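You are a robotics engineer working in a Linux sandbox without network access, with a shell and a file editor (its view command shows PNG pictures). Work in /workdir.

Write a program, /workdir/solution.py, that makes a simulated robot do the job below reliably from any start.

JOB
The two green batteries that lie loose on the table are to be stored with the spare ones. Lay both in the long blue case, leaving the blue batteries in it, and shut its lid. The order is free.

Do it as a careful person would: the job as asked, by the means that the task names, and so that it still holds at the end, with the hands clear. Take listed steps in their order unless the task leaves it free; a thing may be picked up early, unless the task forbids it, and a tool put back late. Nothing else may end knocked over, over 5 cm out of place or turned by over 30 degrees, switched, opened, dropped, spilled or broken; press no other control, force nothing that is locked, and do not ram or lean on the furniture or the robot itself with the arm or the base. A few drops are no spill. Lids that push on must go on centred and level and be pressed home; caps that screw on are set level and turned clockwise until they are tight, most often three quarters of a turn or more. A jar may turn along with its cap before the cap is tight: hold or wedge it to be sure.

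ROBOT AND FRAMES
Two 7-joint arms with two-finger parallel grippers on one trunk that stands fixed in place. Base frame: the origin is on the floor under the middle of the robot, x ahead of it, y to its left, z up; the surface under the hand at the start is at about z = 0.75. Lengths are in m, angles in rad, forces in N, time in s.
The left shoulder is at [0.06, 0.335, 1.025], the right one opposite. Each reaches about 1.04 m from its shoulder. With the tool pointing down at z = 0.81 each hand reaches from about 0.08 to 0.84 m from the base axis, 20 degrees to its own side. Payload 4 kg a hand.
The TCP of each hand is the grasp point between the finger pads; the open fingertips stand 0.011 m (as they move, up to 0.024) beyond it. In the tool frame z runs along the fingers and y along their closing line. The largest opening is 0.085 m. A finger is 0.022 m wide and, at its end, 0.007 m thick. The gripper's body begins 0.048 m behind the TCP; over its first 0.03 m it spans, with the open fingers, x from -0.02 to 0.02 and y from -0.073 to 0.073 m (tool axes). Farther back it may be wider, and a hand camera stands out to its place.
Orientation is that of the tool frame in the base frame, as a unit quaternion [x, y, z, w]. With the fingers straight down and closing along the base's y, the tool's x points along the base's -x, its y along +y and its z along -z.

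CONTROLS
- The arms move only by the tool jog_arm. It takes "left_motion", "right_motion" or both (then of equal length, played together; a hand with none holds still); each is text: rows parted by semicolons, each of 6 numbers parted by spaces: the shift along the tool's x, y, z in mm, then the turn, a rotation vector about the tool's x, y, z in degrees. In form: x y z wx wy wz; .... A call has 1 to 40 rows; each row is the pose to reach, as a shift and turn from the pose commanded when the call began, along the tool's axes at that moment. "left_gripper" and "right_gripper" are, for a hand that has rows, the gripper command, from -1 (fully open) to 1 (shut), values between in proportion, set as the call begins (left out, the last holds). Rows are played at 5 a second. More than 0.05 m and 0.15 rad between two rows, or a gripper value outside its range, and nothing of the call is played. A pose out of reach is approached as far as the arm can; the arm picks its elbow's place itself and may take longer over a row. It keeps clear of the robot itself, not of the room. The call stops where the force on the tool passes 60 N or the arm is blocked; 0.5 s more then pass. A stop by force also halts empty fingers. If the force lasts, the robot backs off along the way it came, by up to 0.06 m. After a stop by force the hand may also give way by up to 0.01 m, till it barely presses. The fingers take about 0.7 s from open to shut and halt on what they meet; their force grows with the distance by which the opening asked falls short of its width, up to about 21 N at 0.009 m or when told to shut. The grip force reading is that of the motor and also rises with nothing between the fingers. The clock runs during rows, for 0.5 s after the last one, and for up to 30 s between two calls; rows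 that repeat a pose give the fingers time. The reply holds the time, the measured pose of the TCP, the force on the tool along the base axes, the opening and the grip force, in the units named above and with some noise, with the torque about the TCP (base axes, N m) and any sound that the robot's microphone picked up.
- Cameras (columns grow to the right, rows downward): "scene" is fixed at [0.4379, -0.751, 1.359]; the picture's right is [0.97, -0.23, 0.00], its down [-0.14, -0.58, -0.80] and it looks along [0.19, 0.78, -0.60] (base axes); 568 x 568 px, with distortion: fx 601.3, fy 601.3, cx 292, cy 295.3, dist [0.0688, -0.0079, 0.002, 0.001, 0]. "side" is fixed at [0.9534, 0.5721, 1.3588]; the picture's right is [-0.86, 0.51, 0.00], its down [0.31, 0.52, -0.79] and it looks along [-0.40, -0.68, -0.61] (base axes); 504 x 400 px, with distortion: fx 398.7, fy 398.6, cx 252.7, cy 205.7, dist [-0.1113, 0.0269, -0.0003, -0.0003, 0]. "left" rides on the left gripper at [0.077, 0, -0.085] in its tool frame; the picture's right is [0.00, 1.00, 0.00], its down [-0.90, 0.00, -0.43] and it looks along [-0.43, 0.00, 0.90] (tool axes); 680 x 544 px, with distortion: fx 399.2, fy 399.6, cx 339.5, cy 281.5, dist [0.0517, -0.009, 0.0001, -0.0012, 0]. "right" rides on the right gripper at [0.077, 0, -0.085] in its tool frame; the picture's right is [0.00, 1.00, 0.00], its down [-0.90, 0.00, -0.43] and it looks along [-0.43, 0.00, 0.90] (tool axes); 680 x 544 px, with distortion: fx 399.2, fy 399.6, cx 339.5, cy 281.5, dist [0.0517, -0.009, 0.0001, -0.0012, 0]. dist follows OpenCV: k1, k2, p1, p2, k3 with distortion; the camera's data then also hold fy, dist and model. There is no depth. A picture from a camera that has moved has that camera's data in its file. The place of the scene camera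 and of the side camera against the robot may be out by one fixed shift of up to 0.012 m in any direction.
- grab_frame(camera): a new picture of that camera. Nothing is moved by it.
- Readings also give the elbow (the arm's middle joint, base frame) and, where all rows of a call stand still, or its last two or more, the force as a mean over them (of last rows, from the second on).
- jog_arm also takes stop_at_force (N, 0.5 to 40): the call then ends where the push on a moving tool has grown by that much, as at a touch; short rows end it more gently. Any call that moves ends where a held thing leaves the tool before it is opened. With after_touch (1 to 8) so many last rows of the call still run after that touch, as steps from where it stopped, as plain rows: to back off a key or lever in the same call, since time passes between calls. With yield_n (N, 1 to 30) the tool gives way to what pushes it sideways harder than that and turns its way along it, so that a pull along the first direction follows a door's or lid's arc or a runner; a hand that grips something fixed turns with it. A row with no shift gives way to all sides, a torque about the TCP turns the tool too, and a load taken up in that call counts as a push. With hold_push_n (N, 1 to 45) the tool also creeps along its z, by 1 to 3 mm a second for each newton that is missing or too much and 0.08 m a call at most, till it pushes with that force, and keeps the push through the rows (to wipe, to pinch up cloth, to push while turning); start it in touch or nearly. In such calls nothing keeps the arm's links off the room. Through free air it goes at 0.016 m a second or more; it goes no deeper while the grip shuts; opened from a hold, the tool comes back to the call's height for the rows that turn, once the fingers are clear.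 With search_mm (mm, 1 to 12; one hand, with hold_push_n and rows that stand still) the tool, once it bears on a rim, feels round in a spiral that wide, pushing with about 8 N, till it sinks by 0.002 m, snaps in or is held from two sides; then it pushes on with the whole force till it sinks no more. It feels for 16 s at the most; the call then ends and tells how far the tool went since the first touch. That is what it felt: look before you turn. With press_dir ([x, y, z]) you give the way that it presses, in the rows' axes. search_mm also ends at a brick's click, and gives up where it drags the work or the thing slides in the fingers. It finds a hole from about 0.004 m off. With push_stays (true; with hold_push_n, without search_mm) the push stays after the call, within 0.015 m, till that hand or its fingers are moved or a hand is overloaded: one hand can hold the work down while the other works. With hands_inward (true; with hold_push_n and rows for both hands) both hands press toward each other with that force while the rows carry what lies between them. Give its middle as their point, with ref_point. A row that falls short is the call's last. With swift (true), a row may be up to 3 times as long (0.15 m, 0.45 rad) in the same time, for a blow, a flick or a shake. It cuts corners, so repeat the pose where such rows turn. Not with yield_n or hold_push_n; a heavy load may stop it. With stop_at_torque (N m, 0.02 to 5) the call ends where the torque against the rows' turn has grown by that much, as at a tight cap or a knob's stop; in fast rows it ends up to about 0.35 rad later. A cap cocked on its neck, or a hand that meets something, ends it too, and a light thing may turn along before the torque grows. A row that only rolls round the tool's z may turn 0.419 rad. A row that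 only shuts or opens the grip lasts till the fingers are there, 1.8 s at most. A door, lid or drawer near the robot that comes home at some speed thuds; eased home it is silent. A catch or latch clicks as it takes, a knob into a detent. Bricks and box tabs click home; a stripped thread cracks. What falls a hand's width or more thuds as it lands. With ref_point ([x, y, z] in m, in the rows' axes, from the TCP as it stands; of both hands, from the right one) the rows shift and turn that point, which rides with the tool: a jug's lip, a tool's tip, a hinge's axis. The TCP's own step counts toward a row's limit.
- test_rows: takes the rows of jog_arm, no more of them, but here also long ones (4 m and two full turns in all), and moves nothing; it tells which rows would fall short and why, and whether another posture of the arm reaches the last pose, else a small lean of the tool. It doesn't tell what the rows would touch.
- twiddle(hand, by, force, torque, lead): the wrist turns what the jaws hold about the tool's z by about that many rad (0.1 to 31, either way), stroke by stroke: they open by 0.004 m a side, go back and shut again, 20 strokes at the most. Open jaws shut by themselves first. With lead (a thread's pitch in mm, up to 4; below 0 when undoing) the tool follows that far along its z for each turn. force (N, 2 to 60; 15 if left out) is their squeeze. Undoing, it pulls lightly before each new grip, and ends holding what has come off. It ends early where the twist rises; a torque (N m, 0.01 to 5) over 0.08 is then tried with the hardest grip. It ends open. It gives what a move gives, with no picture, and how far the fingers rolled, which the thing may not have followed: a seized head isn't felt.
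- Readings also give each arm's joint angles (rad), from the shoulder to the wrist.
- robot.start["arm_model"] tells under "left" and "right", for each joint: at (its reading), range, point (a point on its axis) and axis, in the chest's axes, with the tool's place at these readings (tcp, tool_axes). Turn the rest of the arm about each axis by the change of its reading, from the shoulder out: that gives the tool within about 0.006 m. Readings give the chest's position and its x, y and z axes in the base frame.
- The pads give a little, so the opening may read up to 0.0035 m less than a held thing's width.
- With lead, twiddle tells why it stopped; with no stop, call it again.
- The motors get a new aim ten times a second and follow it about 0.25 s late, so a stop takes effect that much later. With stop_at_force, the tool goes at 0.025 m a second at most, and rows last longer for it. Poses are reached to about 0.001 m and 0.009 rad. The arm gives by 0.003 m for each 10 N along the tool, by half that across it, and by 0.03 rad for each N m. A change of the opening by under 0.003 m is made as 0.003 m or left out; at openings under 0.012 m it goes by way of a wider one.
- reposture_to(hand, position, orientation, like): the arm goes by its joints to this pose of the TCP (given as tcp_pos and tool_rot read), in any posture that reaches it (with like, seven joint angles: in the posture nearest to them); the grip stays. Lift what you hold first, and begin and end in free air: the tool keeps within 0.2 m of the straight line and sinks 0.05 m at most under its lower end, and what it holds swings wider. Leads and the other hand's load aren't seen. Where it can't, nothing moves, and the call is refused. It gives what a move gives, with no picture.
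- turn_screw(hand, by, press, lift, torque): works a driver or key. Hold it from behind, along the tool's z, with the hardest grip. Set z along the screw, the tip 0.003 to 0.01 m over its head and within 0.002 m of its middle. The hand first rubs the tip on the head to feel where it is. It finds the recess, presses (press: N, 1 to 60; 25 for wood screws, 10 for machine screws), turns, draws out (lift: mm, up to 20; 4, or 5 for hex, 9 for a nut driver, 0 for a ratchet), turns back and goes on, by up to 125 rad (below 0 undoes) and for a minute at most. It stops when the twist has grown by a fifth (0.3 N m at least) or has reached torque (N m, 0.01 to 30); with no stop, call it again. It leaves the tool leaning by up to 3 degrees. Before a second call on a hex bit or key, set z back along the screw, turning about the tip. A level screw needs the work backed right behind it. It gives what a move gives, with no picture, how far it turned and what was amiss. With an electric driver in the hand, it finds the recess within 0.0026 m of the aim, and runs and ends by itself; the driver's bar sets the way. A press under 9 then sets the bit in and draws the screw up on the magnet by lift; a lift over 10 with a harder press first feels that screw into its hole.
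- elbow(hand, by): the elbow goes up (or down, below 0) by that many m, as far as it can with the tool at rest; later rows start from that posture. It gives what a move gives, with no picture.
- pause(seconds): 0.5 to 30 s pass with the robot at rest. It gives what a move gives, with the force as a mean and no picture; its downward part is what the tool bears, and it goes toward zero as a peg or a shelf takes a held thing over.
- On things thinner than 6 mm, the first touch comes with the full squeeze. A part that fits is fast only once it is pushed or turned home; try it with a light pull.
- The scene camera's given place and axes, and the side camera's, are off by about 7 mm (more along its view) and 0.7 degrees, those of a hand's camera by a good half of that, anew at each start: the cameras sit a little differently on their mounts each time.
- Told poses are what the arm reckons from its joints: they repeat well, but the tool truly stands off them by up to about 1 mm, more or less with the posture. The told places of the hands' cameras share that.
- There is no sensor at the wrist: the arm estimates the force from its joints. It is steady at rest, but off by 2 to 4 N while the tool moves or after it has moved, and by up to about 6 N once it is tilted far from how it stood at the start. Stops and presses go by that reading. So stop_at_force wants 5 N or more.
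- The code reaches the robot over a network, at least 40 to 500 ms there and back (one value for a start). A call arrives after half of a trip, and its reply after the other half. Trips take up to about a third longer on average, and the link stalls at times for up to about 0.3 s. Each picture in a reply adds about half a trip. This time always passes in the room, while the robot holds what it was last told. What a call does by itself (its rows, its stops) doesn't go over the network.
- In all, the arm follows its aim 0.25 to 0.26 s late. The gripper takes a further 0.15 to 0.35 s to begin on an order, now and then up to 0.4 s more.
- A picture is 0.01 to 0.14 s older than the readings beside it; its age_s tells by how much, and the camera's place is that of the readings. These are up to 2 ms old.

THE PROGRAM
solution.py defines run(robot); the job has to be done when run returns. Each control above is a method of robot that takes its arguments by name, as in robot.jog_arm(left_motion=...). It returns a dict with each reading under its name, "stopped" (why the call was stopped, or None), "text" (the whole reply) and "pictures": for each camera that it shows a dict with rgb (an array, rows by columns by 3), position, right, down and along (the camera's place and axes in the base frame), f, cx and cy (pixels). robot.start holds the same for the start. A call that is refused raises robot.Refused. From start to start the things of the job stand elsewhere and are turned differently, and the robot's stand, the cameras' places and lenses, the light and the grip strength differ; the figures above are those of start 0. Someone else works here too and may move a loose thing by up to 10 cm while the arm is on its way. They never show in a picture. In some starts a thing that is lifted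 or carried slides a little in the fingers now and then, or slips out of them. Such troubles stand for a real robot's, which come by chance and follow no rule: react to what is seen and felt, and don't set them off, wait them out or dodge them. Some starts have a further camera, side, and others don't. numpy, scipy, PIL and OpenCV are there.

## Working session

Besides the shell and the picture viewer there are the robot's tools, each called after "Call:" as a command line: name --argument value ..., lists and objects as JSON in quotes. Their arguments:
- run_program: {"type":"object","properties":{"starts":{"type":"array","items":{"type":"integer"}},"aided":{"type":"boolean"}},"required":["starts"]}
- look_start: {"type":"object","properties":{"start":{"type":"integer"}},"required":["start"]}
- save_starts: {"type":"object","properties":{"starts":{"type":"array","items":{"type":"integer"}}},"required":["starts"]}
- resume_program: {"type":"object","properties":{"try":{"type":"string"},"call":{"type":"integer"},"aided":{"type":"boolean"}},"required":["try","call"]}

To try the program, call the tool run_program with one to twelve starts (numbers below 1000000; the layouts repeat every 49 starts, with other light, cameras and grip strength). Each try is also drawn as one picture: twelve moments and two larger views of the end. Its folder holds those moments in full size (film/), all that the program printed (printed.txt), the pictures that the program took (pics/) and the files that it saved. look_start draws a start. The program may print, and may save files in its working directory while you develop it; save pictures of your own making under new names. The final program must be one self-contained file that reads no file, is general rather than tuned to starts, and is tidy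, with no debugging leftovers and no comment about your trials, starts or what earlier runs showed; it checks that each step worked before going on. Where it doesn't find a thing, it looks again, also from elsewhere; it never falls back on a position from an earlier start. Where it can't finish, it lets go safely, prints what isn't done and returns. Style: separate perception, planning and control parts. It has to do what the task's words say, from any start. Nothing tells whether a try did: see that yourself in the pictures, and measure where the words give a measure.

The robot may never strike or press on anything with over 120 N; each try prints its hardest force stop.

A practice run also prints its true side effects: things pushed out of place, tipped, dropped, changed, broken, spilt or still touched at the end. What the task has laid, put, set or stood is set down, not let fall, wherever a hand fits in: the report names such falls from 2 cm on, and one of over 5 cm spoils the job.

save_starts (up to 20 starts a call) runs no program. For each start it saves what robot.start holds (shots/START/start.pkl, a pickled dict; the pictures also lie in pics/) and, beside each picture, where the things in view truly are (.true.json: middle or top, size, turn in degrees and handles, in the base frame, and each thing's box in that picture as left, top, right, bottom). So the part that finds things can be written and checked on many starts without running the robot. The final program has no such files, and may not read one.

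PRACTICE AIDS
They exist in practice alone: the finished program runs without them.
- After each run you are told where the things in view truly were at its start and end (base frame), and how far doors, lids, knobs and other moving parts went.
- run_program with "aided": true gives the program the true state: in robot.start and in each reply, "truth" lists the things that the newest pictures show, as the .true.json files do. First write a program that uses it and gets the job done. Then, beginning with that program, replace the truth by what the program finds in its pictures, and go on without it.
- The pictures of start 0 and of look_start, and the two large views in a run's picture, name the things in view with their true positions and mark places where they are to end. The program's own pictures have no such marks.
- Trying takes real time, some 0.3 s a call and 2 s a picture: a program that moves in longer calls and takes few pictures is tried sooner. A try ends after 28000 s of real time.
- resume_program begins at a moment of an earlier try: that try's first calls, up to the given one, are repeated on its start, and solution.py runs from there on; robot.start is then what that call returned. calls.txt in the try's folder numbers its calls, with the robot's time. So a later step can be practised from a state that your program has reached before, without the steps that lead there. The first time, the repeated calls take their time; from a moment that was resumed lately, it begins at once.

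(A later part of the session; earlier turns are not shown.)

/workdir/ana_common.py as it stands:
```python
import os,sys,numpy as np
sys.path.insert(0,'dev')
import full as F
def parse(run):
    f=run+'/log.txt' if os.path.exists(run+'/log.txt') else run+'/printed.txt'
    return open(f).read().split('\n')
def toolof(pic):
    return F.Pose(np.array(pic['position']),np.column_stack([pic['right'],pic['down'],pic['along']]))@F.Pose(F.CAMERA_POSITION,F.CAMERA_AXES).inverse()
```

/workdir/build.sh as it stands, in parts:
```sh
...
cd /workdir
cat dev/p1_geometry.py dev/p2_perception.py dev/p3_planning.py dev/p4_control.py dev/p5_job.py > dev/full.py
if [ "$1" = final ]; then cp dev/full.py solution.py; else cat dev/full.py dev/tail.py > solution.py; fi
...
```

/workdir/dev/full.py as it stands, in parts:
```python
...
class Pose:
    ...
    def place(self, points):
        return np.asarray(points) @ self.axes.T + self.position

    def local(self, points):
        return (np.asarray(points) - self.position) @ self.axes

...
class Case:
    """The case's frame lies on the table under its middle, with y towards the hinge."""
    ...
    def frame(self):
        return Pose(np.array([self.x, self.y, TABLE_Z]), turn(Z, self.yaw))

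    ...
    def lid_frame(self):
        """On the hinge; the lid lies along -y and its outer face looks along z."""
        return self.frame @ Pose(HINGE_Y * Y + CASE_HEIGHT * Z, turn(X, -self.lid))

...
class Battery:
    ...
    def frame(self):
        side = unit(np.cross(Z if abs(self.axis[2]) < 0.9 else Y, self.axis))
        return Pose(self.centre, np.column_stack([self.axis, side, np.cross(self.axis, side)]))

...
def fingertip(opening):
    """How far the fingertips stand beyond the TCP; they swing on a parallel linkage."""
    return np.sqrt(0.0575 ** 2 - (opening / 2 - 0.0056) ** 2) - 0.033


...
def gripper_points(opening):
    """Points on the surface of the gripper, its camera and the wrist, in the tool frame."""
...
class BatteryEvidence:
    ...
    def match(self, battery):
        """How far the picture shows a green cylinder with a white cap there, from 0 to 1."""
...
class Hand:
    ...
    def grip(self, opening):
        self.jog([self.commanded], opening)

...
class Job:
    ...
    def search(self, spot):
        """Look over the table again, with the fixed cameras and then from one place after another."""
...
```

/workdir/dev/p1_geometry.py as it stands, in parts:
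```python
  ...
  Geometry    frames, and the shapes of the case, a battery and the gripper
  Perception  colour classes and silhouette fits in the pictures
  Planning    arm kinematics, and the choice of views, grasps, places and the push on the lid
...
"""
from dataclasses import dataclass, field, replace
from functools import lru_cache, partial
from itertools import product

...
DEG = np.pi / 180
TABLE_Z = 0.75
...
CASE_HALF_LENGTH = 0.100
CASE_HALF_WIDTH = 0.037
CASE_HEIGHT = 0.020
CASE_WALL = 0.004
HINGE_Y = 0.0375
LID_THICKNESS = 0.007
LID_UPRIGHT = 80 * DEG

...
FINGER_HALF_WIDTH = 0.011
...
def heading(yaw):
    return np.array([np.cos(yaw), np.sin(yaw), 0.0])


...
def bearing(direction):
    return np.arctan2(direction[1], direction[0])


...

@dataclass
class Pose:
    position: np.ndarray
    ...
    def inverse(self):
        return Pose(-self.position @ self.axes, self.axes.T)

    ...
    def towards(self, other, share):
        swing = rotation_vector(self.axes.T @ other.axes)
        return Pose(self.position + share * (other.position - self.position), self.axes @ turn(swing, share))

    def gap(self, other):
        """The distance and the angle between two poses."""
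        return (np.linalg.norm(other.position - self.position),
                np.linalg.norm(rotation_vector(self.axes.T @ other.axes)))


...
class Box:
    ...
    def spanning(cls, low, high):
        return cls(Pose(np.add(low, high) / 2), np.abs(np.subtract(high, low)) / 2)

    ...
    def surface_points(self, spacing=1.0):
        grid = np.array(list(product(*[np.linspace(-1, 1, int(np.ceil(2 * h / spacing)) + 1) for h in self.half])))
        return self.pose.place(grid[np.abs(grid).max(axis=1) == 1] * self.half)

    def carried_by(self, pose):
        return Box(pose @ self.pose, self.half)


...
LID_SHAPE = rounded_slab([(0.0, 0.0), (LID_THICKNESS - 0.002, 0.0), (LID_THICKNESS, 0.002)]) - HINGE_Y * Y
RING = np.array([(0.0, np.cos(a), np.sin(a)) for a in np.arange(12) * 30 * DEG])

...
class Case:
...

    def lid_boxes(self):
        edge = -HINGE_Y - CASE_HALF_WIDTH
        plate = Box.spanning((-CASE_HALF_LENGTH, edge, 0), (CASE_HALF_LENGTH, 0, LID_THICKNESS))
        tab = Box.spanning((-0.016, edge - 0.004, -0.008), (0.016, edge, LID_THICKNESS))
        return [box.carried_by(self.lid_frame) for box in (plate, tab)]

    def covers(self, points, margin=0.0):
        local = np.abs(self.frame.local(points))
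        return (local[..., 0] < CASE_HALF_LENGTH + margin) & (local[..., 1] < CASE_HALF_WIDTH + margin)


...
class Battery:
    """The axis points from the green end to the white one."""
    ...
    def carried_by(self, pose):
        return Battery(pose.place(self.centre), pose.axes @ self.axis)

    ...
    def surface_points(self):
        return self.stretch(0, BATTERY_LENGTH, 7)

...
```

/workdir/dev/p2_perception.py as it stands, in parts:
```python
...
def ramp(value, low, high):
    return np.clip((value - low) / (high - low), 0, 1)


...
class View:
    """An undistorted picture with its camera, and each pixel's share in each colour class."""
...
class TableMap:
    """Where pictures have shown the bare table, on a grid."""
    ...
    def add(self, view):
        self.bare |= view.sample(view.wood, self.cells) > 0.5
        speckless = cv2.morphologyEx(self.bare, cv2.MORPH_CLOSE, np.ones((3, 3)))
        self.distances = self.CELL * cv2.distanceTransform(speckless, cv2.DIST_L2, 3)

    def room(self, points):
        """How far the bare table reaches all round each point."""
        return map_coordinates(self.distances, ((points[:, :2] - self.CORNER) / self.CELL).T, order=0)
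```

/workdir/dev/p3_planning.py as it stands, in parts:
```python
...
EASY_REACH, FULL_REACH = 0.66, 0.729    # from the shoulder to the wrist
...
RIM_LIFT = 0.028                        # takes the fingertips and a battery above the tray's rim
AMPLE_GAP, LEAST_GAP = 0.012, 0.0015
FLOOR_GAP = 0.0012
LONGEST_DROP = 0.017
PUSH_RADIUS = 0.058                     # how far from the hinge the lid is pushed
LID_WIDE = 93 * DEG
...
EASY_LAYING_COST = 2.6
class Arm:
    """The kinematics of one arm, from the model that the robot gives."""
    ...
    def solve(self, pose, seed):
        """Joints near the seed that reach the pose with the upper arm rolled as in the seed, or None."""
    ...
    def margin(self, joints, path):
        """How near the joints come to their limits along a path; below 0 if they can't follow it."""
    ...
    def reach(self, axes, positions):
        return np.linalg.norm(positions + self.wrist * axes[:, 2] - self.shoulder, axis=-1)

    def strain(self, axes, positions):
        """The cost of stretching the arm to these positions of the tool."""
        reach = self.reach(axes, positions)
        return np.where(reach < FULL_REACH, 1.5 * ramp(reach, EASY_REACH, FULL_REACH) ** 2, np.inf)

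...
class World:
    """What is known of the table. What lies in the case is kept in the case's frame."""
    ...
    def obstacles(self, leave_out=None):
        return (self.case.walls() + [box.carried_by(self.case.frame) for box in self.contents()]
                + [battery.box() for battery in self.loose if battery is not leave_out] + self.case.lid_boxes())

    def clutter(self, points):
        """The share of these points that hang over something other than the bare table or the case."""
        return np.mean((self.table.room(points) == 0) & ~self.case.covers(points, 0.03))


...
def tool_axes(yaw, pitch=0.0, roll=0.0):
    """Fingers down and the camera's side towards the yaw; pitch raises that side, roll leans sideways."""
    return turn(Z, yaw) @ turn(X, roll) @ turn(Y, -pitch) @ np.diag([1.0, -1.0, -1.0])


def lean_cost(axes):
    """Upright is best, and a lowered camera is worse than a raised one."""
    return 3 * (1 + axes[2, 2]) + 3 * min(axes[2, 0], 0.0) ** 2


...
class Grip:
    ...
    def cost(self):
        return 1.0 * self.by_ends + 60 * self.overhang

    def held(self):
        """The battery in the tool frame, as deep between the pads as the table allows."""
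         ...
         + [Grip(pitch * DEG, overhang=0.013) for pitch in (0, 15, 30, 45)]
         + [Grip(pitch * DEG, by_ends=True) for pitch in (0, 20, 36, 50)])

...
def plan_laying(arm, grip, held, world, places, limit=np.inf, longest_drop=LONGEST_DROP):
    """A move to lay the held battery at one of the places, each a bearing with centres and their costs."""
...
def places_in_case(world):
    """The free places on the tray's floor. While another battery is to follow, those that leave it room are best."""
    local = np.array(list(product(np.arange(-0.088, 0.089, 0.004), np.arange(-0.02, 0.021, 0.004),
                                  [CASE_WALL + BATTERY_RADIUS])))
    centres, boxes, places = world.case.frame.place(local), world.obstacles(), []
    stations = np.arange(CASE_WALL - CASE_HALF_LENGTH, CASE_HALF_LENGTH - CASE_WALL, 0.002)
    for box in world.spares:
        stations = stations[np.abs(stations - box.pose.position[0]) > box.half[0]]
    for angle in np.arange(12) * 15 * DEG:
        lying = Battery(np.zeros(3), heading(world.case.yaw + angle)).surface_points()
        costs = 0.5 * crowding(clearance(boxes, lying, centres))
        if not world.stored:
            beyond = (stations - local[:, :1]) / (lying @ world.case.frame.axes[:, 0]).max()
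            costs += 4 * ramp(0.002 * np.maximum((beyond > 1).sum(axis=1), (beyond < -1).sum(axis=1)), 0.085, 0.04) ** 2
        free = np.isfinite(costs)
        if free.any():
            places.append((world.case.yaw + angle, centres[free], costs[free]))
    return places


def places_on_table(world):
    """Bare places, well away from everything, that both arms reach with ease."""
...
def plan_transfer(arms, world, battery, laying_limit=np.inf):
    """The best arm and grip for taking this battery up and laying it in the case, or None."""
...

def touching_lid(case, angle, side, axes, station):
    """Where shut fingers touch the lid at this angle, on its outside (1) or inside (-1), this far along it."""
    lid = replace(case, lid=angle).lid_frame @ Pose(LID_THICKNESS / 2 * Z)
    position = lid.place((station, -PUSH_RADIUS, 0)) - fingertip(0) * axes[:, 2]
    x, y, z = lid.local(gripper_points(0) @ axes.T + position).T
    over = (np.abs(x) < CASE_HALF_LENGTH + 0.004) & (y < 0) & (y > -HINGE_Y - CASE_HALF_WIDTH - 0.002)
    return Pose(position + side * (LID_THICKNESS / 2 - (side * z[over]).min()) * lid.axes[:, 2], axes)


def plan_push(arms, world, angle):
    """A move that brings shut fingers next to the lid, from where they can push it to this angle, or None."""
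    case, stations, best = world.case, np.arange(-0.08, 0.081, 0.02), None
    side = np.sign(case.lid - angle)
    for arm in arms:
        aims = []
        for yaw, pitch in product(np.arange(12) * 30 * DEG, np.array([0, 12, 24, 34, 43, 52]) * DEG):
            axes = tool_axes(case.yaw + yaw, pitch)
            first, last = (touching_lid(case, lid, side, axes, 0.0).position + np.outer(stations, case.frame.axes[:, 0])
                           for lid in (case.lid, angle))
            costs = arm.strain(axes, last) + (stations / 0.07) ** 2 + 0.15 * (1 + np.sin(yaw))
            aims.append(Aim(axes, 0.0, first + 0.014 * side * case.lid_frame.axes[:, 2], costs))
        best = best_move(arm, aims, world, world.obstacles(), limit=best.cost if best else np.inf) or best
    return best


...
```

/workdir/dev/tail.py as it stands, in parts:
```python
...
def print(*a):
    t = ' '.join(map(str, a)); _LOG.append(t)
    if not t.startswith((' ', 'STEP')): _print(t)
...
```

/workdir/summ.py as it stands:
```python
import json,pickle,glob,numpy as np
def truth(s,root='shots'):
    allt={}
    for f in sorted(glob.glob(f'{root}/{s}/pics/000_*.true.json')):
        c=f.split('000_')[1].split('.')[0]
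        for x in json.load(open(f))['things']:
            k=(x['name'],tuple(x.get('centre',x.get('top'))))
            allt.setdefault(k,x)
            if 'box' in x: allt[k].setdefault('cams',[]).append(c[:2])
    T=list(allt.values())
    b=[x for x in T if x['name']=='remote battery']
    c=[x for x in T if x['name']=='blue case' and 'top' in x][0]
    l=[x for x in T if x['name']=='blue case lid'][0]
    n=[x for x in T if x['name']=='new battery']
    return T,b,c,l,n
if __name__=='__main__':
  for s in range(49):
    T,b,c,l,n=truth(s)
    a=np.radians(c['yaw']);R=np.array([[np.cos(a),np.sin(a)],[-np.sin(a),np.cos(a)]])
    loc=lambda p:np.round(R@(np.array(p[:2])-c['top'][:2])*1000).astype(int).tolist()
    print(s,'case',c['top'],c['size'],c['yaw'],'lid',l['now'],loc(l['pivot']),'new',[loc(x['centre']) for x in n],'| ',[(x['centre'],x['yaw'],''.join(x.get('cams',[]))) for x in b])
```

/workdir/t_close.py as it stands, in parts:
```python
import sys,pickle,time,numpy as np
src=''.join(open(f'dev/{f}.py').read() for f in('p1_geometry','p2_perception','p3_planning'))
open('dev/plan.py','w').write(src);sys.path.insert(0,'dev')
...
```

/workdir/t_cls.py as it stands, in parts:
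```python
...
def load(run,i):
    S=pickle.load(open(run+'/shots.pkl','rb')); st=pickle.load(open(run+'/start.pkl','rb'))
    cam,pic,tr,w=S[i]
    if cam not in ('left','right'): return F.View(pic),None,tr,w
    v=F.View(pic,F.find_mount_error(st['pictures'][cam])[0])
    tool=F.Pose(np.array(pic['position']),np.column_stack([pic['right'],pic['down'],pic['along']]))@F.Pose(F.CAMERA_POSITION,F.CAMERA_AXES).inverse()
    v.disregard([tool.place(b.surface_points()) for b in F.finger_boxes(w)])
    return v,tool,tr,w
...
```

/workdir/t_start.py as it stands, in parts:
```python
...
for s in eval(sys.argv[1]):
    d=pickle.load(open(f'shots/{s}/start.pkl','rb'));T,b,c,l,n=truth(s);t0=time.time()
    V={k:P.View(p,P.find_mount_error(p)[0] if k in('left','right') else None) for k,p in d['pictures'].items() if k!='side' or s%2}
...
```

```bash
cd /workdir && cat > t_push.py <<'EOF'
import pickle,sys,re,glob,numpy as np
from ana_common import *
from dataclasses import replace
for run in sorted(sum([glob.glob(a) for a in sys.argv[1:]],[])):
    S=pickle.load(open(run+'/shots.pkl','rb')); L=parse(run)
    idx=[i for i,l in enumerate(L) if l.startswith(' plan_push')]
    for i in idx[:4]:
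        blk=L[i:i+22]
        sh=[(j,int(re.match(r'\s+#\d+ shot (\d+)',l).group(1))) for j,l in enumerate(blk) if re.match(r'\s+#\d+ shot',l)]
        if len(sh)<3: continue
        j,k=sh[1]
        tool=toolof(S[k][1])
        jl=[l for l in blk[j:] if 'jog_' in l][1]
        pos=np.array(eval(re.search(r'jog_ \w (\[.*?\])',jl).group(1)))
        tr=S[sh[2][1]][2]
        c=[x for x in tr if x['name']=='blue case' and 'centre' in x][0]; lid=[x for x in tr if x['name']=='blue case lid'][0]
        case=F.Case(*c['centre'][:2],c['yaw']*F.DEG,lid['now']*F.DEG)
        P=F.Pose(pos,tool.axes)
        pts=F.gripper_points(0); loc=case.lid_frame.local(P.place(pts))
        over=(abs(loc[:,0])<0.104)&(loc[:,1]<0)&(loc[:,1]>-0.0765)
        d=np.where(over,loc[:,2],-1); w=np.argsort(-d)[:1]
        edge=P.local(case.lid_frame.place((case.frame.local(pos)[0],-0.0745,0)))
        print(run[5:],'lid',lid['now'],'x',round(case.frame.local(pos)[0],3),'tool z in case',(case.frame.axes.T@tool.axes[:,2]).round(2),'tool x',(case.frame.axes.T@tool.axes[:,0]).round(2),'penetr',(d[w]*1000).round(1),'at',((pts[w]-[0,0,F.fingertip(0)])*1000).round(0),'edge in tool',((edge-[0,0,F.fingertip(0)])*1000).round(1))
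EOF
python t_push.py 'runs/009*' 'runs/010*'; python - <<'EOF'
import sys; sys.path.insert(0,'/workdir/dev')
import full as F
print(F.fingertip(0),F.fingertip(0.014),F.fingertip(0.05),F.fingertip(0.085))
EOF
```

```text
009_start15 lid 91.3 x -0.032 tool z in case [ 0.48 -0.28 -0.83] tool x [ 0.72 -0.41  0.56] penetr [2.3] at [[ -9. -14. -22.]] edge in tool [ -8.3 -11.7 -23.8]
010_start1048 lid 91.2 x -0.042 tool z in case [ 0.1  -0.18 -0.98] tool x [ 0.48 -0.85  0.21] penetr [2.2] at [[ -9. -14. -14.]] edge in tool [-11.   -5.3 -18. ]
010_start1050 lid 91.6 x 0.044 tool z in case [-0.1  -0.18 -0.98] tool x [-0.49 -0.85  0.21] penetr [2.4] at [[ -9.  14. -14.]] edge in tool [-10.7   5.4 -18.3]
010_start1065 lid 92.9 x 0.041 tool z in case [-0.   -0.21 -0.98] tool x [ 0.01 -0.98  0.21] penetr [-0.1] at [[-11.  -8. -15.]] edge in tool [-10.7  -0.1 -17.9]
010_start1074 lid 82.7 x 0.033 tool z in case [-0.59 -0.34 -0.73] tool x [-0.63 -0.36  0.68] penetr [13.8] at [[-20.  17. -41.]] edge in tool [ -7.7  12.  -25.9]
010_start1074 lid 82.7 x 0.035 tool z in case [-0.68 -0.39 -0.62] tool x [-0.54 -0.31  0.79] penetr [8.5] at [[-14.  32. -40.]] edge in tool [-10.5  25.7 -34.6]
010_start1074 lid 82.7 x 0.036 tool z in case [-0.59 -0.34 -0.73] tool x [-0.63 -0.37  0.68] penetr [8.4] at [[-20.  17. -41.]] edge in tool [ -9.5  16.6 -28.1]
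010_start1074 lid 83.3 x 0.036 tool z in case [-0.69 -0.39 -0.62] tool x [-0.54 -0.3   0.79] penetr [17.9] at [[-14.  35. -46.]] edge in tool [ -8.6  22.4 -33.6]
0.024226654628765436 0.024482953995075794 0.021128458319076483 0.011098072520236077
```

```bash
cd /workdir && cp -r dev dev_v1 && python - <<'EOF'
import re
def sub(path, old, new, count=1):
    s=open(path).read()
    assert s.count(old)>=1, (path, old)
    open(path,'w').write(s.replace(old,new,count))
g='dev/p1_geometry.py'
sub(g,'from dataclasses import dataclass, field, replace','from contextlib import suppress\nfrom dataclasses import dataclass, field, replace')
sub(g,'from itertools import product','from itertools import islice, product')
sub(g,'''@dataclass
class Box:''','''def subdivide(path, step, angle_step=0.1):
    """A path with poses put in between, so that none is farther from the one before than the steps."""
    poses = path[:1]
    for first, last in zip(path, path[1:]):
        distance, angle = first.gap(last)
        count = int(max(distance / step, angle / angle_step)) + 1
        poses += [first.towards(last, (index + 1) / count) for index in range(count)]
    return poses


@dataclass
class Box:''')
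sub(g,'''    def lid_boxes(self):
        edge = -HINGE_Y - CASE_HALF_WIDTH
        plate = Box.spanning((-CASE_HALF_LENGTH, edge, 0), (CASE_HALF_LENGTH, 0, LID_THICKNESS))
        tab = Box.spanning((-0.016, edge - 0.004, -0.008), (0.016, edge, LID_THICKNESS))
        return [box.carried_by(self.lid_frame) for box in (plate, tab)]
''','''    def lid_boxes(self):
        return [box.carried_by(self.lid_frame) for box in (LID_PLATE, LID_TAB)]
''')
sub(g,'LID_THICKNESS = 0.007\n','LID_WIDTH = HINGE_Y + CASE_HALF_WIDTH\nLID_THICKNESS = 0.007\n')
sub(g,'RING = np.array','''LID_PLATE = Box.spanning((-CASE_HALF_LENGTH, -LID_WIDTH, 0), (CASE_HALF_LENGTH, 0, LID_THICKNESS))
LID_TAB = Box.spanning((-0.016, -LID_WIDTH - 0.004, -0.008), (0.016, -LID_WIDTH, LID_THICKNESS))
RING = np.array''')

p='dev/p3_planning.py'
sub(p,'''        return 1.0 * self.by_ends + 60 * self.overhang''','''        """Flat ends can slide twice as far as round sides before they leave the pads."""
        return 0.0 if self.by_ends else 0.4 + 60 * self.overhang''')
sub(p,'for pitch in (0, 20, 36, 50)])','for pitch in (0, -10, 15, 28, 39, 47, 54)])')
sub(p,'''        if not world.stored:
            beyond = (stations - local[:, :1]) / (lying @ world.case.frame.axes[:, 0]).max()
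            costs += 4 * ramp(0.002 * np.maximum((beyond > 1).sum(axis=1), (beyond < -1).sum(axis=1)), 0.085, 0.04) ** 2
''','''        if not world.stored:
            half_length, half_width, _ = (lying @ world.case.frame.axes).max(axis=0)
            length_left = 0.002 * np.max([np.sum(side * (stations - local[:, :1]) > half_length, axis=1)
                                          for side in (1, -1)], axis=0)
            width_left = CASE_HALF_WIDTH - CASE_WALL - half_width + np.abs(local[:, 1])
            costs += 4 * np.minimum(ramp(length_left, 0.085, 0.04), ramp(width_left, 0.046, 0.024)) ** 2
''')
s=open(p).read()
i=s.index('def touching_lid'); j=s.index('def plan_push')
s=s[:i]+'''def runs_free(arm, poses, points, boxes):
    """Whether the points keep clear of the boxes and the table, all the more the farther from the way's ends."""
    if any(arm.reach(pose.axes, pose.position) > FULL_REACH + 0.003 for pose in poses):
        return False
    cloud = np.array([pose.place(points) for pose in poses])
    cloud = cloud[:, cloud[..., 2].min(axis=0) < TABLE_Z + CASE_HEIGHT + LID_WIDTH + 2 * AMPLE_GAP]
    gaps = np.min([cloud[..., 2] - TABLE_Z] + [box.distance(cloud) for box in boxes], axis=(0, 2))
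    travel = np.linalg.norm(cloud - cloud[[0, -1], None], axis=-1).mean(axis=-1)
    return np.all(gaps > np.minimum((0.8 * gaps[[0, -1], None] + 0.1 * travel).min(axis=0), CARRY_GAP))


def plan_carry(move, start, joints, load, world):
    """A way to just above a move's goal that keeps the load low, so that it can't fall far; None if there is none.

    It leads round the lid by a bare place, at which the tool stands upright and turns."""
    arm, end, boxes = move.arm, move.path[1], world.obstacles()
    points = np.vstack([gripper_points(move.opening), load])
    spots = np.array(list(product(np.arange(0.36, 0.86, 0.04), np.arange(-0.52, 0.53, 0.04),
                                  [TABLE_Z + CARRY_LIFT + points[:, 2].max()])))
    spots = spots[np.isfinite(arm.strain(tool_axes(0), spots)) & (world.table.room(spots) > 0.03)]
    legs = np.concatenate([np.linspace(start.position, spots, 10), np.linspace(spots, end.position, 10)])
    costs = np.linalg.norm(np.diff(legs, axis=0), axis=2).sum(axis=0) + [world.clutter(leg) for leg in legs.swapaxes(0, 1)]
    first = yaw_of(start.axes)
    short = (yaw_of(end.axes) - first + np.pi) % (2 * np.pi) - np.pi
    for swing, shares in product((short, short - np.copysign(2 * np.pi, short)), SHARES):
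        ways = ([start, *(Pose(spot, tool_axes(first + share * swing)) for share in shares), end]
                for spot in spots[np.argsort(costs)])
        free = (way for way in ways if runs_free(arm, subdivide(way, 0.03, 0.3), points[::6], boxes)
                and runs_free(arm, subdivide(way, 0.008), points, boxes))
        for way in islice(free, 2):
            if arm.margin(joints, subdivide(way + move.path[::-1], 0.1, 0.3)) > 0.1:
                return way[1:]
    return None


SHARES = [(0, 0.5, 1), (0.3, 0.7)]


def touching_lid(case, angle, side, axes, station):
    """Where shut fingers touch the lid at this angle, on its outside (1) or inside (-1), this far along it."""
    lid = replace(case, lid=angle).lid_frame
    lowest = fingertip(0) * Z - FINGER_HALF_WIDTH * np.sign(axes[2, 0].round(3)) * X
    position = lid.place((station, -PUSH_RADIUS, 0)) - axes @ lowest
    points, depths = lid.local(gripper_points(0) @ axes.T + position), []
    for box in (LID_PLATE, LID_TAB):
        offsets = box.pose.local(points)
        over = np.all(np.abs(offsets[:, :2]) < box.half[:2] + 0.002, axis=1)
        depths += list(box.half[2] - side * offsets[over, 2])
    return Pose(position + side * max(depths) * lid.axes[:, 2], axes)


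'''+s[j:]
s=s.replace("PUSH_RADIUS = 0.058  ","PUSH_RADIUS = 0.061  ")
s=s.replace("AMPLE_GAP, LEAST_GAP = 0.012, 0.0015\n","CARRY_LIFT, CARRY_GAP = 0.032, 0.007\nAMPLE_GAP, LEAST_GAP = 0.012, 0.0015\n")
s=s.replace('''def lean_cost(axes):''','''def yaw_of(axes):
    """The bearing of the camera's side, once the tool is set upright by the shortest way."""
    x, _, z = axes.T
    return bearing(x + z * x[2] / (1 - z[2]))


def lean_cost(axes):''')
open(p,'w').write(s)
EOF
cat > t_plan.py <<'EOF'
import sys,pickle,time,numpy as np
src=''.join(open(f'dev/{f}.py').read() for f in('p1_geometry','p2_perception','p3_planning'))
exec(src)
from summ import truth
def world_of(s):
    d=pickle.load(open(f'shots/{s}/start.pkl','rb'));T,b,c,l,n=truth(s)
    arms=[Arm(d,h) for h in('left','right')]
    tm=TableMap()
    for k,p in d['pictures'].items():
        if k!='side': tm.add(View(p))
    w=World(tm,Case(*c['top'][:2],c['yaw']*DEG),[Box.spanning((-0.094,-0.03,0.004),(-0.030,0.023,0.018))],[],[Battery(np.array(x['centre']),heading(x['yaw']*DEG)) for x in b])
    near=w.case.covers(tm.cells,0.12)&~w.case.covers(tm.cells,0.01)
    tm.bare|=near.astype(np.uint8); tm.add(View(d['pictures']['scene']))
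    return arms,w
def desc(m):
    g=m.path[-1]
    return f"{m.arm.name[0]} c{m.cost:.1f} t{np.degrees(np.arccos(-g.axes[2,2])):.0f}"
def sim(arms,w):
    out=[];ok=True;st=dict(carries=0,low=0,end=0,relay=0,opened=0,cpu=0,length=0,turn=0)
    for it in range(5):
        if not w.loose: break
        b=w.loose[0];t0=time.time();tr=plan_transfer(arms,w,b,EASY_LAYING_COST if w.case.lid<87*DEG else np.inf)
        if tr is None:
            if w.case.lid<87*DEG:
                p=plan_push(arms,w,LID_WIDE);out.append('OPEN '+(desc(p) if p else 'NONE'));st['opened']+=1
                if p: w.case.lid=92*DEG
            tr=plan_transfer(arms,w,b)
        if tr is None: out.append('NO TRANSFER');ok=False;break
        w.loose.remove(b);held=tr.grip.held();arm=tr.pick.arm
        lay=plan_laying(arm,tr.grip,held,w,places_in_case(w),tr.laying_limit); direct=lay is not None
        lay=lay or plan_laying(arm,tr.grip,held,w,places_on_table(w))
        if lay is None: out.append('NO LAY');ok=False;break
        q=arm.solve(tr.pick.path[1],tr.pick.posture);t1=time.time()
        way=plan_carry(lay,tr.pick.path[1],q,held.surface_points(),w);dt=time.time()-t1
        st['carries']+=1;st['low']+=way is not None;st['end']+=tr.grip.by_ends;st['relay']+=not direct;st['cpu']+=dt
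        txt='HIGH'
        if way:
            P=[tr.pick.path[1]]+way;L=np.sum([a.gap(c) for a,c in zip(P,P[1:])],axis=0);txt=f'low{len(way)} {L[0]:.2f}m {L[1]/DEG:.0f}d';st['length']+=L[0];st['turn']+=L[1]
        nb=held.carried_by(lay.path[-1]);loc=nb.carried_by(w.case.frame.inverse())
        drop=(nb.centre[2]-TABLE_Z-0.007-0.004*direct)*1000
        out.append(f"{'E' if tr.grip.by_ends else 'S'}{tr.grip.pitch/DEG:.0f}{'+' if tr.grip.overhang else ''} [{desc(tr.pick)}] {'' if direct else 'RELAY'}[{desc(lay)}] {np.round(loc.centre[:2]*1000).astype(int)} y{np.degrees(bearing(loc.axis))%180:.0f} d{drop:.0f} {txt} {dt:.1f}s")
        if direct: w.stored.append(Battery(np.r_[loc.centre[:2],0.011],heading(bearing(loc.axis))))
        else: w.loose.insert(0,Battery(np.r_[nb.centre[:2],0.757],heading(bearing(nb.axis))))
    p=plan_push(arms,w,0);out.append('push '+(desc(p) if p else 'NONE'))
    return ok and not w.loose and p is not None,out,st
def one(s):
    arms,w=world_of(s%49)
    if s>=49: w.loose.reverse()
    return (s,)+sim(arms,w)
if __name__=='__main__':
    from multiprocessing import Pool
    from collections import Counter
    for a in sys.argv[3:]: exec(a)
    tot=Counter()
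    with Pool() as pool:
        for s,ok,out,st in pool.imap(one,eval(sys.argv[1])):
            tot.update(st)
            if sys.argv[2]=='all' or not ok or (sys.argv[2]=='high' and 'HIGH' in ''.join(out)): print(s,'OK' if ok else 'FAIL',' | '.join(out),flush=True)
    print(dict(tot))
EOF
nproc; export OMP_NUM_THREADS=1 OPENBLAS_NUM_THREADS=1; time python t_plan.py "range(49)" all
```

```text
2
0 OK E15 [r c0.2 t15] [r c1.0 t0] [ 20 -16] y0 d1 low4 0.40m 52d 0.1s | E15 [l c0.1 t15] [l c1.4 t30] [44 16] y0 d2 low4 0.43m 161d 0.0s | push r c0.0 t0
1 OK E0 [r c0.0 t0] [r c0.9 t0] [ 28 -16] y0 d1 low4 0.15m 126d 0.0s | S20 [l c0.6 t20] RELAY[l c0.9 t20] [-15 173] y145 d1 low4 0.32m 69d 0.0s | E15 [r c0.1 t15] [r c1.4 t30] [36 16] y180 d2 HIGH 1.2s | push l c0.0 t0
2 OK S15+ [r c1.8 t15] [r c2.0 t21] [8 0] y90 d4 low4 0.25m 132d 0.0s | S54 [l c3.0 t54] RELAY[l c1.8 t55] [ 32 175] y160 d2 low4 0.36m 110d 0.0s | S0+ [r c1.6 t0] [r c2.5 t20] [52  0] y90 d5 low4 0.78m 130d 0.2s | push r c0.3 t24
3 OK E47 [l c1.2 t47] [l c1.6 t0] [ 44 -20] y180 d1 low4 0.32m 213d 0.0s | E0 [r c0.4 t0] [r c2.4 t10] [20  4] y0 d1 low4 0.20m 96d 0.0s | push r c0.0 t0
4 OK OPEN l c2.1 t43 | E15 [r c0.1 t15] RELAY[r c0.0 t0] [103 310] y41 d1 low4 0.21m 99d 0.0s | S15+ [l c1.3 t15] [l c5.7 t40] [52  0] y120 d7 low4 0.79m 168d 0.3s | S30+ [l c1.6 t30] [l c12.1 t44] [16 -4] y120 d14 low4 0.62m 284d 0.8s | push l c1.4 t52
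5 OK E0 [r c0.0 t0] [r c1.0 t10] [ 44 -12] y0 d1 low4 0.25m 17d 0.0s | S30 [l c0.8 t30] [l c2.6 t31] [-4  0] y120 d2 low4 0.40m 70d 0.1s | push r c0.5 t24
6 OK E39 [r c0.8 t39] [r c1.3 t0] [ 44 -20] y180 d1 HIGH 1.1s | E15 [l c0.1 t15] [l c1.0 t30] [36 12] y180 d2 low4 0.26m 176d 0.0s | push r c0.2 t12
7 OK S47 [r c2.4 t47] [r c1.9 t47] [60  0] y105 d1 low4 0.45m 101d 0.0s | S20 [l c0.6 t20] [l c1.1 t20] [8 0] y90 d1 low4 0.13m 127d 0.0s | push l c0.8 t34
8 OK E39 [r c0.7 t39] [r c1.2 t0] [ 44 -20] y180 d1 HIGH 2.0s | E15 [l c0.1 t15] [l c1.0 t30] [32 12] y180 d2 low4 0.17m 68d 0.0s | push l c0.0 t0
9 OK S15+ [r c1.9 t15] [r c2.0 t21] [8 0] y90 d4 low4 0.35m 209d 0.0s | S-10 [l c0.7 t10] [l c0.7 t10] [56  0] y90 d1 low4 0.20m 174d 0.0s | push l c0.0 t0
10 OK E28 [l c0.5 t28] [l c1.2 t0] [ 44 -16] y180 d1 HIGH 0.3s | OPEN l c0.1 t12 | S10 [l c0.5 t10] [l c2.5 t10] [-4  0] y105 d5 low4 0.17m 35d 0.0s | push l c0.1 t12
11 OK S0 [r c0.4 t0] [r c1.6 t10] [60 -4] y90 d2 low4 0.67m 77d 0.3s | S15+ [l c1.7 t15] [l c2.4 t30] [8 0] y105 d4 low4 0.34m 229d 0.1s | push r c0.3 t24
12 OK E28 [r c0.4 t28] [r c0.7 t10] [ 28 -16] y0 d0 low4 0.40m 105d 0.1s | E15 [l c0.1 t15] [l c1.4 t30] [36 16] y0 d2 low4 0.50m 78d 0.2s | push l c0.0 t0
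13 OK E54 [l c2.1 t54] [l c1.2 t0] [ 32 -20] y180 d1 HIGH 0.3s | E39 [l c0.8 t39] [l c1.8 t10] [20  4] y15 d0 low4 0.25m 79d 0.0s | push l c0.0 t0
14 OK S20 [r c0.9 t20] [r c1.0 t20] [60  0] y90 d1 low4 0.20m 45d 0.0s | S30 [l c1.2 t30] [l c1.3 t30] [16  0] y90 d1 low4 0.70m 150d 0.3s | push l c0.3 t12
15 OK OPEN l c0.7 t34 | S-10 [l c1.1 t10] [l c3.0 t30] [12  0] y90 d6 low3 0.34m 314d 0.2s | S15+ [l c1.3 t15] [l c4.7 t30] [60  0] y75 d8 low4 0.51m 287d 0.5s | push l c0.6 t34
16 OK E28 [l c0.4 t28] [l c1.5 t14] [ 40 -16] y0 d5 low4 0.44m 55d 0.1s | E15 [l c0.2 t15] [l c2.0 t30] [24  8] y15 d2 low4 0.38m 77d 0.1s | push l c0.5 t24
17 OK E47 [r c1.0 t47] [r c0.5 t10] [ 28 -16] y180 d0 HIGH 1.3s | E28 [r c0.4 t28] [r c1.3 t30] [28  8] y180 d1 low4 0.30m 64d 0.0s | push r c0.3 t12
18 OK S-10 [r c0.5 t10] [r c1.1 t14] [60  0] y90 d2 low4 0.44m 97d 0.1s | S-10 [l c0.6 t10] [l c0.9 t10] [16  0] y105 d1 low4 0.13m 25d 0.0s | push r c0.3 t24
19 OK OPEN r c0.3 t24 | S10 [r c0.4 t10] [r c2.1 t20] [8 0] y90 d4 low4 0.25m 141d 0.0s | S20 [l c0.6 t20] [l c5.0 t31] [56 -4] y90 d7 HIGH 1.8s | push r c0.3 t24
20 OK E15 [r c0.1 t15] [r c2.4 t50] [24 16] y180 d4 low4 0.39m 134d 0.0s | S30 [l c1.5 t30] RELAY[l c0.7 t30] [-125 -179] y177 d1 low4 0.42m 80d 0.1s | E39 [r c0.7 t39] [r c1.9 t50] [20 -8] y180 d0 low4 0.22m 92d 0.0s | push l c0.7 t34
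21 OK E28 [l c1.5 t28] [l c2.5 t14] [ 44 -12] y0 d5 HIGH 1.5s | OPEN l c0.2 t12 | E28 [l c0.4 t28] [l c2.4 t0] [44 12] y0 d1 low4 0.32m 121d 0.1s | push l c0.3 t24
22 OK E15 [r c0.1 t15] [r c1.9 t40] [28 12] y0 d3 low4 0.25m 68d 0.0s | E54 [r c2.0 t54] [r c1.9 t30] [ 28 -16] y0 d1 low4 0.48m 89d 0.0s | push l c0.5 t24
23 OK S39 [r c1.1 t39] [r c2.3 t40] [8 0] y60 d2 low4 0.22m 137d 0.0s | E0 [l c0.0 t0] RELAY[l c0.1 t0] [-241   28] y130 d1 low4 0.38m 28d 0.0s | S45+ [r c2.1 t45] [r c2.4 t40] [60  0] y60 d4 low4 0.32m 204d 0.0s | push l c0.3 t24
24 OK E39 [l c0.9 t39] [l c1.0 t0] [ 24 -20] y180 d1 low4 0.33m 186d 0.0s | S30 [l c0.8 t30] RELAY[l c0.9 t30] [-186 -141] y112 d1 low4 0.37m 61d 0.0s | E28 [l c0.7 t28] [l c2.4 t10] [20  8] y180 d0 low4 0.25m 106d 0.0s | push l c0.0 t0
25 OK E0 [r c0.0 t0] [r c0.9 t0] [ 20 -16] y0 d1 low4 0.16m 114d 0.0s | S39 [r c2.0 t39] [r c2.6 t29] [64  0] y75 d5 low4 0.39m 136d 0.0s | push r c0.0 t0
26 OK E0 [r c0.0 t0] [r c1.0 t10] [ 44 -12] y0 d1 low4 0.14m 181d 0.0s | E15 [l c0.1 t15] [l c1.5 t30] [44 16] y180 d2 low4 0.45m 90d 0.1s | push l c0.5 t24
27 OK E0 [l c0.0 t0] [l c0.9 t0] [ 24 -16] y0 d1 low4 0.22m 34d 0.0s | E39 [l c1.2 t39] [l c1.1 t30] [24  8] y180 d1 low4 0.35m 272d 0.2s | push l c0.0 t0
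28 OK E0 [r c0.0 t0] [r c1.5 t0] [ 20 -16] y180 d1 low4 0.22m 203d 0.1s | E15 [l c0.1 t15] [l c2.6 t10] [20  4] y180 d0 low4 0.21m 141d 0.0s | push l c0.0 t0
29 OK E15 [r c0.1 t15] [r c1.9 t40] [24 12] y180 d3 low4 0.20m 69d 0.0s | E39 [r c0.7 t39] [r c1.8 t30] [ 24 -16] y180 d1 low4 0.35m 128d 0.0s | push l c0.7 t34
30 OK E28 [l c0.4 t28] [l c0.7 t10] [ 24 -16] y180 d0 low4 0.25m 131d 0.0s | E15 [l c1.6 t15] [l c1.4 t30] [40 16] y180 d2 low4 0.22m 73d 0.0s | push l c0.5 t24
31 OK OPEN l c0.6 t24 | S-10 [r c0.6 t10] [r c3.4 t30] [12  0] y90 d6 low4 0.24m 237d 0.1s | S15+ [l c1.3 t15] [l c4.5 t30] [60  0] y75 d8 low4 0.51m 212d 0.2s | push l c0.5 t34
32 OK E0 [r c0.1 t0] [r c0.9 t0] [ 44 -16] y0 d1 HIGH 1.3s | E15 [l c1.4 t15] [l c1.4 t30] [28 16] y180 d2 low4 0.32m 216d 0.0s | push l c0.0 t0
33 OK E39 [r c0.7 t39] [r c0.6 t10] [ 36 -16] y180 d0 low3 0.71m 85d 0.5s | E15 [l c0.1 t15] [l c1.4 t30] [28 16] y180 d2 low4 0.40m 66d 0.0s | push r c0.4 t12
34 OK S39 [r c2.0 t39] [r c1.5 t39] [60  0] y90 d1 HIGH 1.1s | S20 [l c0.6 t20] [l c1.3 t22] [16  0] y90 d2 low4 0.41m 181d 0.0s | push r c0.0 t0
35 OK S-10 [r c0.5 t10] [r c1.0 t14] [60  0] y90 d2 low4 0.26m 232d 0.2s | S30 [l c0.8 t30] [l c1.4 t30] [12  0] y120 d1 low4 0.32m 156d 0.0s | push r c0.5 t24
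36 OK OPEN l c0.3 t24 | E28 [r c0.4 t28] RELAY[r c0.0 t0] [-84 200] y61 d1 low4 0.36m 104d 0.0s | E15 [l c0.1 t15] [l c1.6 t10] [ 44 -12] y0 d0 low4 0.88m 86d 0.5s | E28 [l c0.4 t28] [l c3.4 t14] [44  4] y0 d5 low4 0.35m 117d 0.1s | push l c0.3 t24
37 OK E0 [r c0.0 t0] [r c0.9 t0] [ 36 -16] y180 d1 HIGH 1.1s | E0 [l c0.1 t0] RELAY[l c0.0 t0] [-31 195] y156 d1 low4 0.38m 107d 0.0s | E15 [r c0.1 t15] [r c1.4 t30] [40 16] y0 d2 HIGH 1.1s | push r c0.0 t0
38 OK E0 [r c0.0 t0] [r c0.9 t0] [ 36 -16] y0 d1 low4 0.19m 142d 0.0s | E54 [r c1.8 t54] [r c1.6 t10] [36  8] y0 d2 low4 0.21m 64d 0.0s | push r c0.0 t0
39 OK E15 [r c0.1 t15] [r c2.3 t10] [ 20 -16] y0 d5 low4 0.54m 79d 0.1s | OPEN r c0.2 t12 | S20 [l c0.7 t20] RELAY[l c0.2 t20] [-42 227] y115 d1 low4 0.31m 50d 0.0s | E15 [r c0.1 t15] [r c2.1 t14] [24 12] y0 d5 low4 0.60m 143d 0.2s | push r c0.2 t12
40 OK E47 [r c1.2 t47] [r c1.1 t20] [ 24 -16] y180 d0 low4 0.27m 72d 0.0s | S30 [l c1.1 t30] RELAY[l c1.1 t31] [ -51 -171] y16 d2 low4 0.57m 69d 0.0s | E15 [r c0.1 t15] [r c1.4 t30] [24 16] y180 d2 low4 0.20m 61d 0.0s | push l c0.8 t34
41 OK E0 [r c0.1 t0] [r c1.0 t0] [ 44 -16] y0 d1 HIGH 1.0s | E28 [l c0.4 t28] [l c1.3 t30] [44  8] y180 d1 HIGH 0.9s | push r c0.1 t12
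42 OK E0 [r c0.1 t0] RELAY[r c0.5 t0] [203 156] y17 d1 low4 0.47m 5d 0.0s | S0 [l c0.4 t0] [l c1.5 t10] [60 -4] y90 d2 low4 0.26m 83d 0.1s | S0+ [l c1.2 t0] [l c2.2 t20] [16  0] y90 d5 low4 0.52m 186d 0.2s | push l c0.3 t24
43 OK E54 [l c1.3 t54] [l c0.5 t10] [ 32 -16] y180 d0 HIGH 1.8s | E15 [l c0.1 t15] [l c1.4 t30] [24 16] y180 d2 HIGH 1.0s | push l c0.0 t0
44 OK E0 [r c0.0 t0] [r c0.9 t0] [ 40 -16] y0 d1 HIGH 1.7s | E39 [l c0.7 t39] [l c1.5 t10] [40  8] y0 d0 low4 0.44m 157d 0.1s | push l c0.0 t0
45 OK OPEN r c1.1 t43 | S20 [l c0.6 t20] [l c3.6 t31] [56  0] y75 d7 low4 0.41m 71d 0.1s | S15+ [l c1.3 t15] [l c5.6 t40] [4 0] y105 d7 low4 0.36m 183d 0.0s | push r c0.8 t43
46 OK S39 [r c1.1 t39] [r c1.9 t39] [4 0] y60 d1 low4 0.24m 165d 0.0s | E28 [l c0.4 t28] RELAY[l c0.0 t0] [-276  -58] y168 d1 low4 0.33m 150d 0.0s | S47 [r c1.4 t47] [r c1.7 t47] [52  0] y60 d1 low4 0.34m 166d 0.0s | push l c0.9 t34
47 OK S-10 [r c1.4 t10] [r c0.7 t10] [60  0] y90 d1 low4 0.16m 56d 0.0s | E39 [l c0.7 t39] RELAY[l c0.6 t0] [-92 174] y5 d1 low4 0.26m 148d 0.0s | S-10 [l c0.5 t10] [l c1.2 t14] [16  0] y90 d2 HIGH 0.9s | push l c0.2 t12
48 OK E15 [r c0.1 t15] [r c1.4 t30] [28 12] y0 d2 low4 0.31m 106d 0.0s | E28 [r c0.4 t28] [r c1.3 t20] [ 28 -16] y0 d0 low4 0.23m 78d 0.0s | push l c0.6 t24
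{'carries': 111, 'low': 93, 'end': 68, 'relay': 13, 'opened': 9, 'cpu': 29.761343002319336, 'length': np.float64(32.49589418627512), 'turn': np.float64(198.12724417317665)}
real	3m46.825s
user	7m20.880s
sys	0m1.499s
```

```bash
cd /workdir && cat > solution.py <<'EOF'
def run(robot):
    for rows in ("0 0 0 0 0 20; 0 0 0 0 0 40; 0 0 0 0 0 60; 0 0 0 0 0 80; 0 0 0 0 0 100;0 0 0 0 0 120", "0 0 0 0 0 -20; 0 0 0 0 0 -140; 0 0 0 0 0 100; 0 0 0 0 0 40", "0 0 100 0 0 0; -600 0 100 0 0 0"):
        r = robot.test_rows(left_motion=rows)
        print({k: v for k, v in r.items() if k != 'truth'})
    r = robot.jog_arm(left_motion="; ".join(f"0 0 0 0 0 {a}" for a in range(5, 61, 5)))
    print(r['text'])
    r = robot.jog_arm(left_motion="; ".join(f"0 0 0 0 0 {a}" for a in range(5, 61, 5)))
    print(r['text'])
EOF
```

```text
(no output)
```

Call:
run_program --starts '[0]' --aided true

```text
start 0: the program ran to its end; ended at 5 s after 5 calls; force stops 0; side effects: none; picture: runs/012_start0/film.png
truly, at the start (base frame, m): remote battery middle [0.774, -0.313, 0.757], turned 136.0 degrees; blue case top [0.58, -0.136, 0.754], turned 173.0 degrees; remote battery middle [0.765, 0.234, 0.757], turned 109.0 degrees; blue case lid middle [0.575, -0.172, 0.809], turned to 79.9 degrees (shut 0.0, open 95.0); blue case middle [0.58, -0.136, 0.76], turned 173.0 degrees; new battery middle [0.636, -0.156, 0.761], turned -3.0 degrees; new battery middle [0.644, -0.14, 0.761], turned 172.0 degrees; new battery middle [0.648, -0.124, 0.761], turned 175.0 degrees
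truly, at the end (base frame, m): remote battery middle [0.774, -0.313, 0.757], turned 136.0 degrees; blue case top [0.58, -0.136, 0.754], turned 173.0 degrees; remote battery middle [0.765, 0.234, 0.757], turned 109.0 degrees; blue case lid middle [0.575, -0.172, 0.809], turned to 79.9 degrees (shut 0.0, open 95.0); blue case middle [0.58, -0.136, 0.76], turned 173.0 degrees; new battery middle [0.636, -0.156, 0.761], turned -3.0 degrees; new battery middle [0.644, -0.14, 0.761], turned 172.0 degrees; new battery middle [0.648, -0.124, 0.761], turned 175.0 degrees
truly, parts that move: blue case lid turns from 0 (shut) to 95 (open) degrees: 79.9 at the start, 79.9 to 79.9 on the way, 79.9 at the end
s the last pose)', 'pictures': {}}
{'stopped': None, 'text': 'left hand would fall short: row 3, 4 (row 3: joint 6, 7 at its end (1 is at the shoulder); short by 0.002 m and 0.332 rad; another posture of the arm reaches the last pose)', 'left hand would fall short': 'row 3, 4 (row 3: joint 6, 7 at its end (1 is at the shoulder); short by 0.002 m and 0.332 rad; another posture of the arm reaches the last pose)', 'pictures': {}}
{'stopped': None, 'text': 'left hand would fall short: row 2 (row 2: joint 4 at its end (1 is at the shoulder); short by 0.307 m and 0.0 rad; no clear posture reaches the last pose from here)', 'left hand would fall short': 'row 2 (row 2: joint 4 at its end (1 is at the shoulder); short by 0.307 m and 0.0 rad; no clear posture reaches the last pose from here)', 'pictures': {}}
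t: 3.1
left_tcp_pos: [0.4351, 0.1487, 1.0684]
left_tool_rot: [0.502, 0.865, -0.002, 0.001]
left_force: [-0.6, -0.4, 0.2]
left_torque: [0.01, 0.01, -0.09]
left_grip_width: 0.0851
left_grasp_force: 0.1
left_joint angles: [-0.361, 0.705, -1.562, 1.461, 0.707, 1.644, 3.06]
left_elbow: [0.306, 0.4359, 1.349]
right_tcp_pos: [0.4765, -0.2615, 1.0637]
right_tool_rot: [0.0, 1.0, 0.0, 0.001]
right_force: [-0.1, 0.5, 0.6]
right_torque: [-0.14, 0.05, 0.0]
right_grip_width: 0.0851
right_grasp_force: 0.0
right_joint angles: [-0.611, 0.576, -1.326, 1.456, 0.559, 1.534, 2.449]
right_elbow: [0.2379, -0.467, 1.3811]
left joints allow a turn about the tool's z of: [0.349, -6.283]
chest position: [0.0001, 0.0, 1.0248]
chest axes: [[1.0, 0.0, 0.0], [0.0, 1.0, 0.0], [0.0, 0.0, 1.0]]
t: 4.7
left_tcp_pos: [0.4341, 0.1489, 1.0672]
left_tool_rot: [0.65, 0.76, -0.002, 0.002]
left_force: [0.4, 1.0, 0.2]
left_torque: [-0.1, 0.26, 0.09]
left_grip_width: 0.0851
left_grasp_force: 0.0
left_joint angles: [-0.223, 1.086, -2.065, 1.473, 1.073, 2.046, 3.058]
left_elbow: [0.4171, 0.4259, 1.226]
left hand out of reach, approached as far as the arm can: row 5 (row 5: joint 6, 7 at its end (1 is at the shoulder); short by 0.001 m and 0.07 rad)
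right_tcp_pos: [0.4765, -0.2615, 1.0638]
right_tool_rot: [0.0, 1.0, 0.0, 0.001]
right_force: [-0.5, 0.2, 1.1]
right_torque: [-0.04, -0.06, 0.0]
right_grip_width: 0.0851
right_grasp_force: 0.1
right_joint angles: [-0.611, 0.576, -1.326, 1.456, 0.559, 1.534, 2.449]
right_elbow: [0.2379, -0.467, 1.3811]
left joints allow a turn about the tool's z of: [0.0, -6.283]
chest position: [0.0001, 0.0, 1.0248]
chest axes: [[1.0, 0.0, 0.0], [0.0, 1.0, 0.0], [0.0, 0.0, 1.0]]
```

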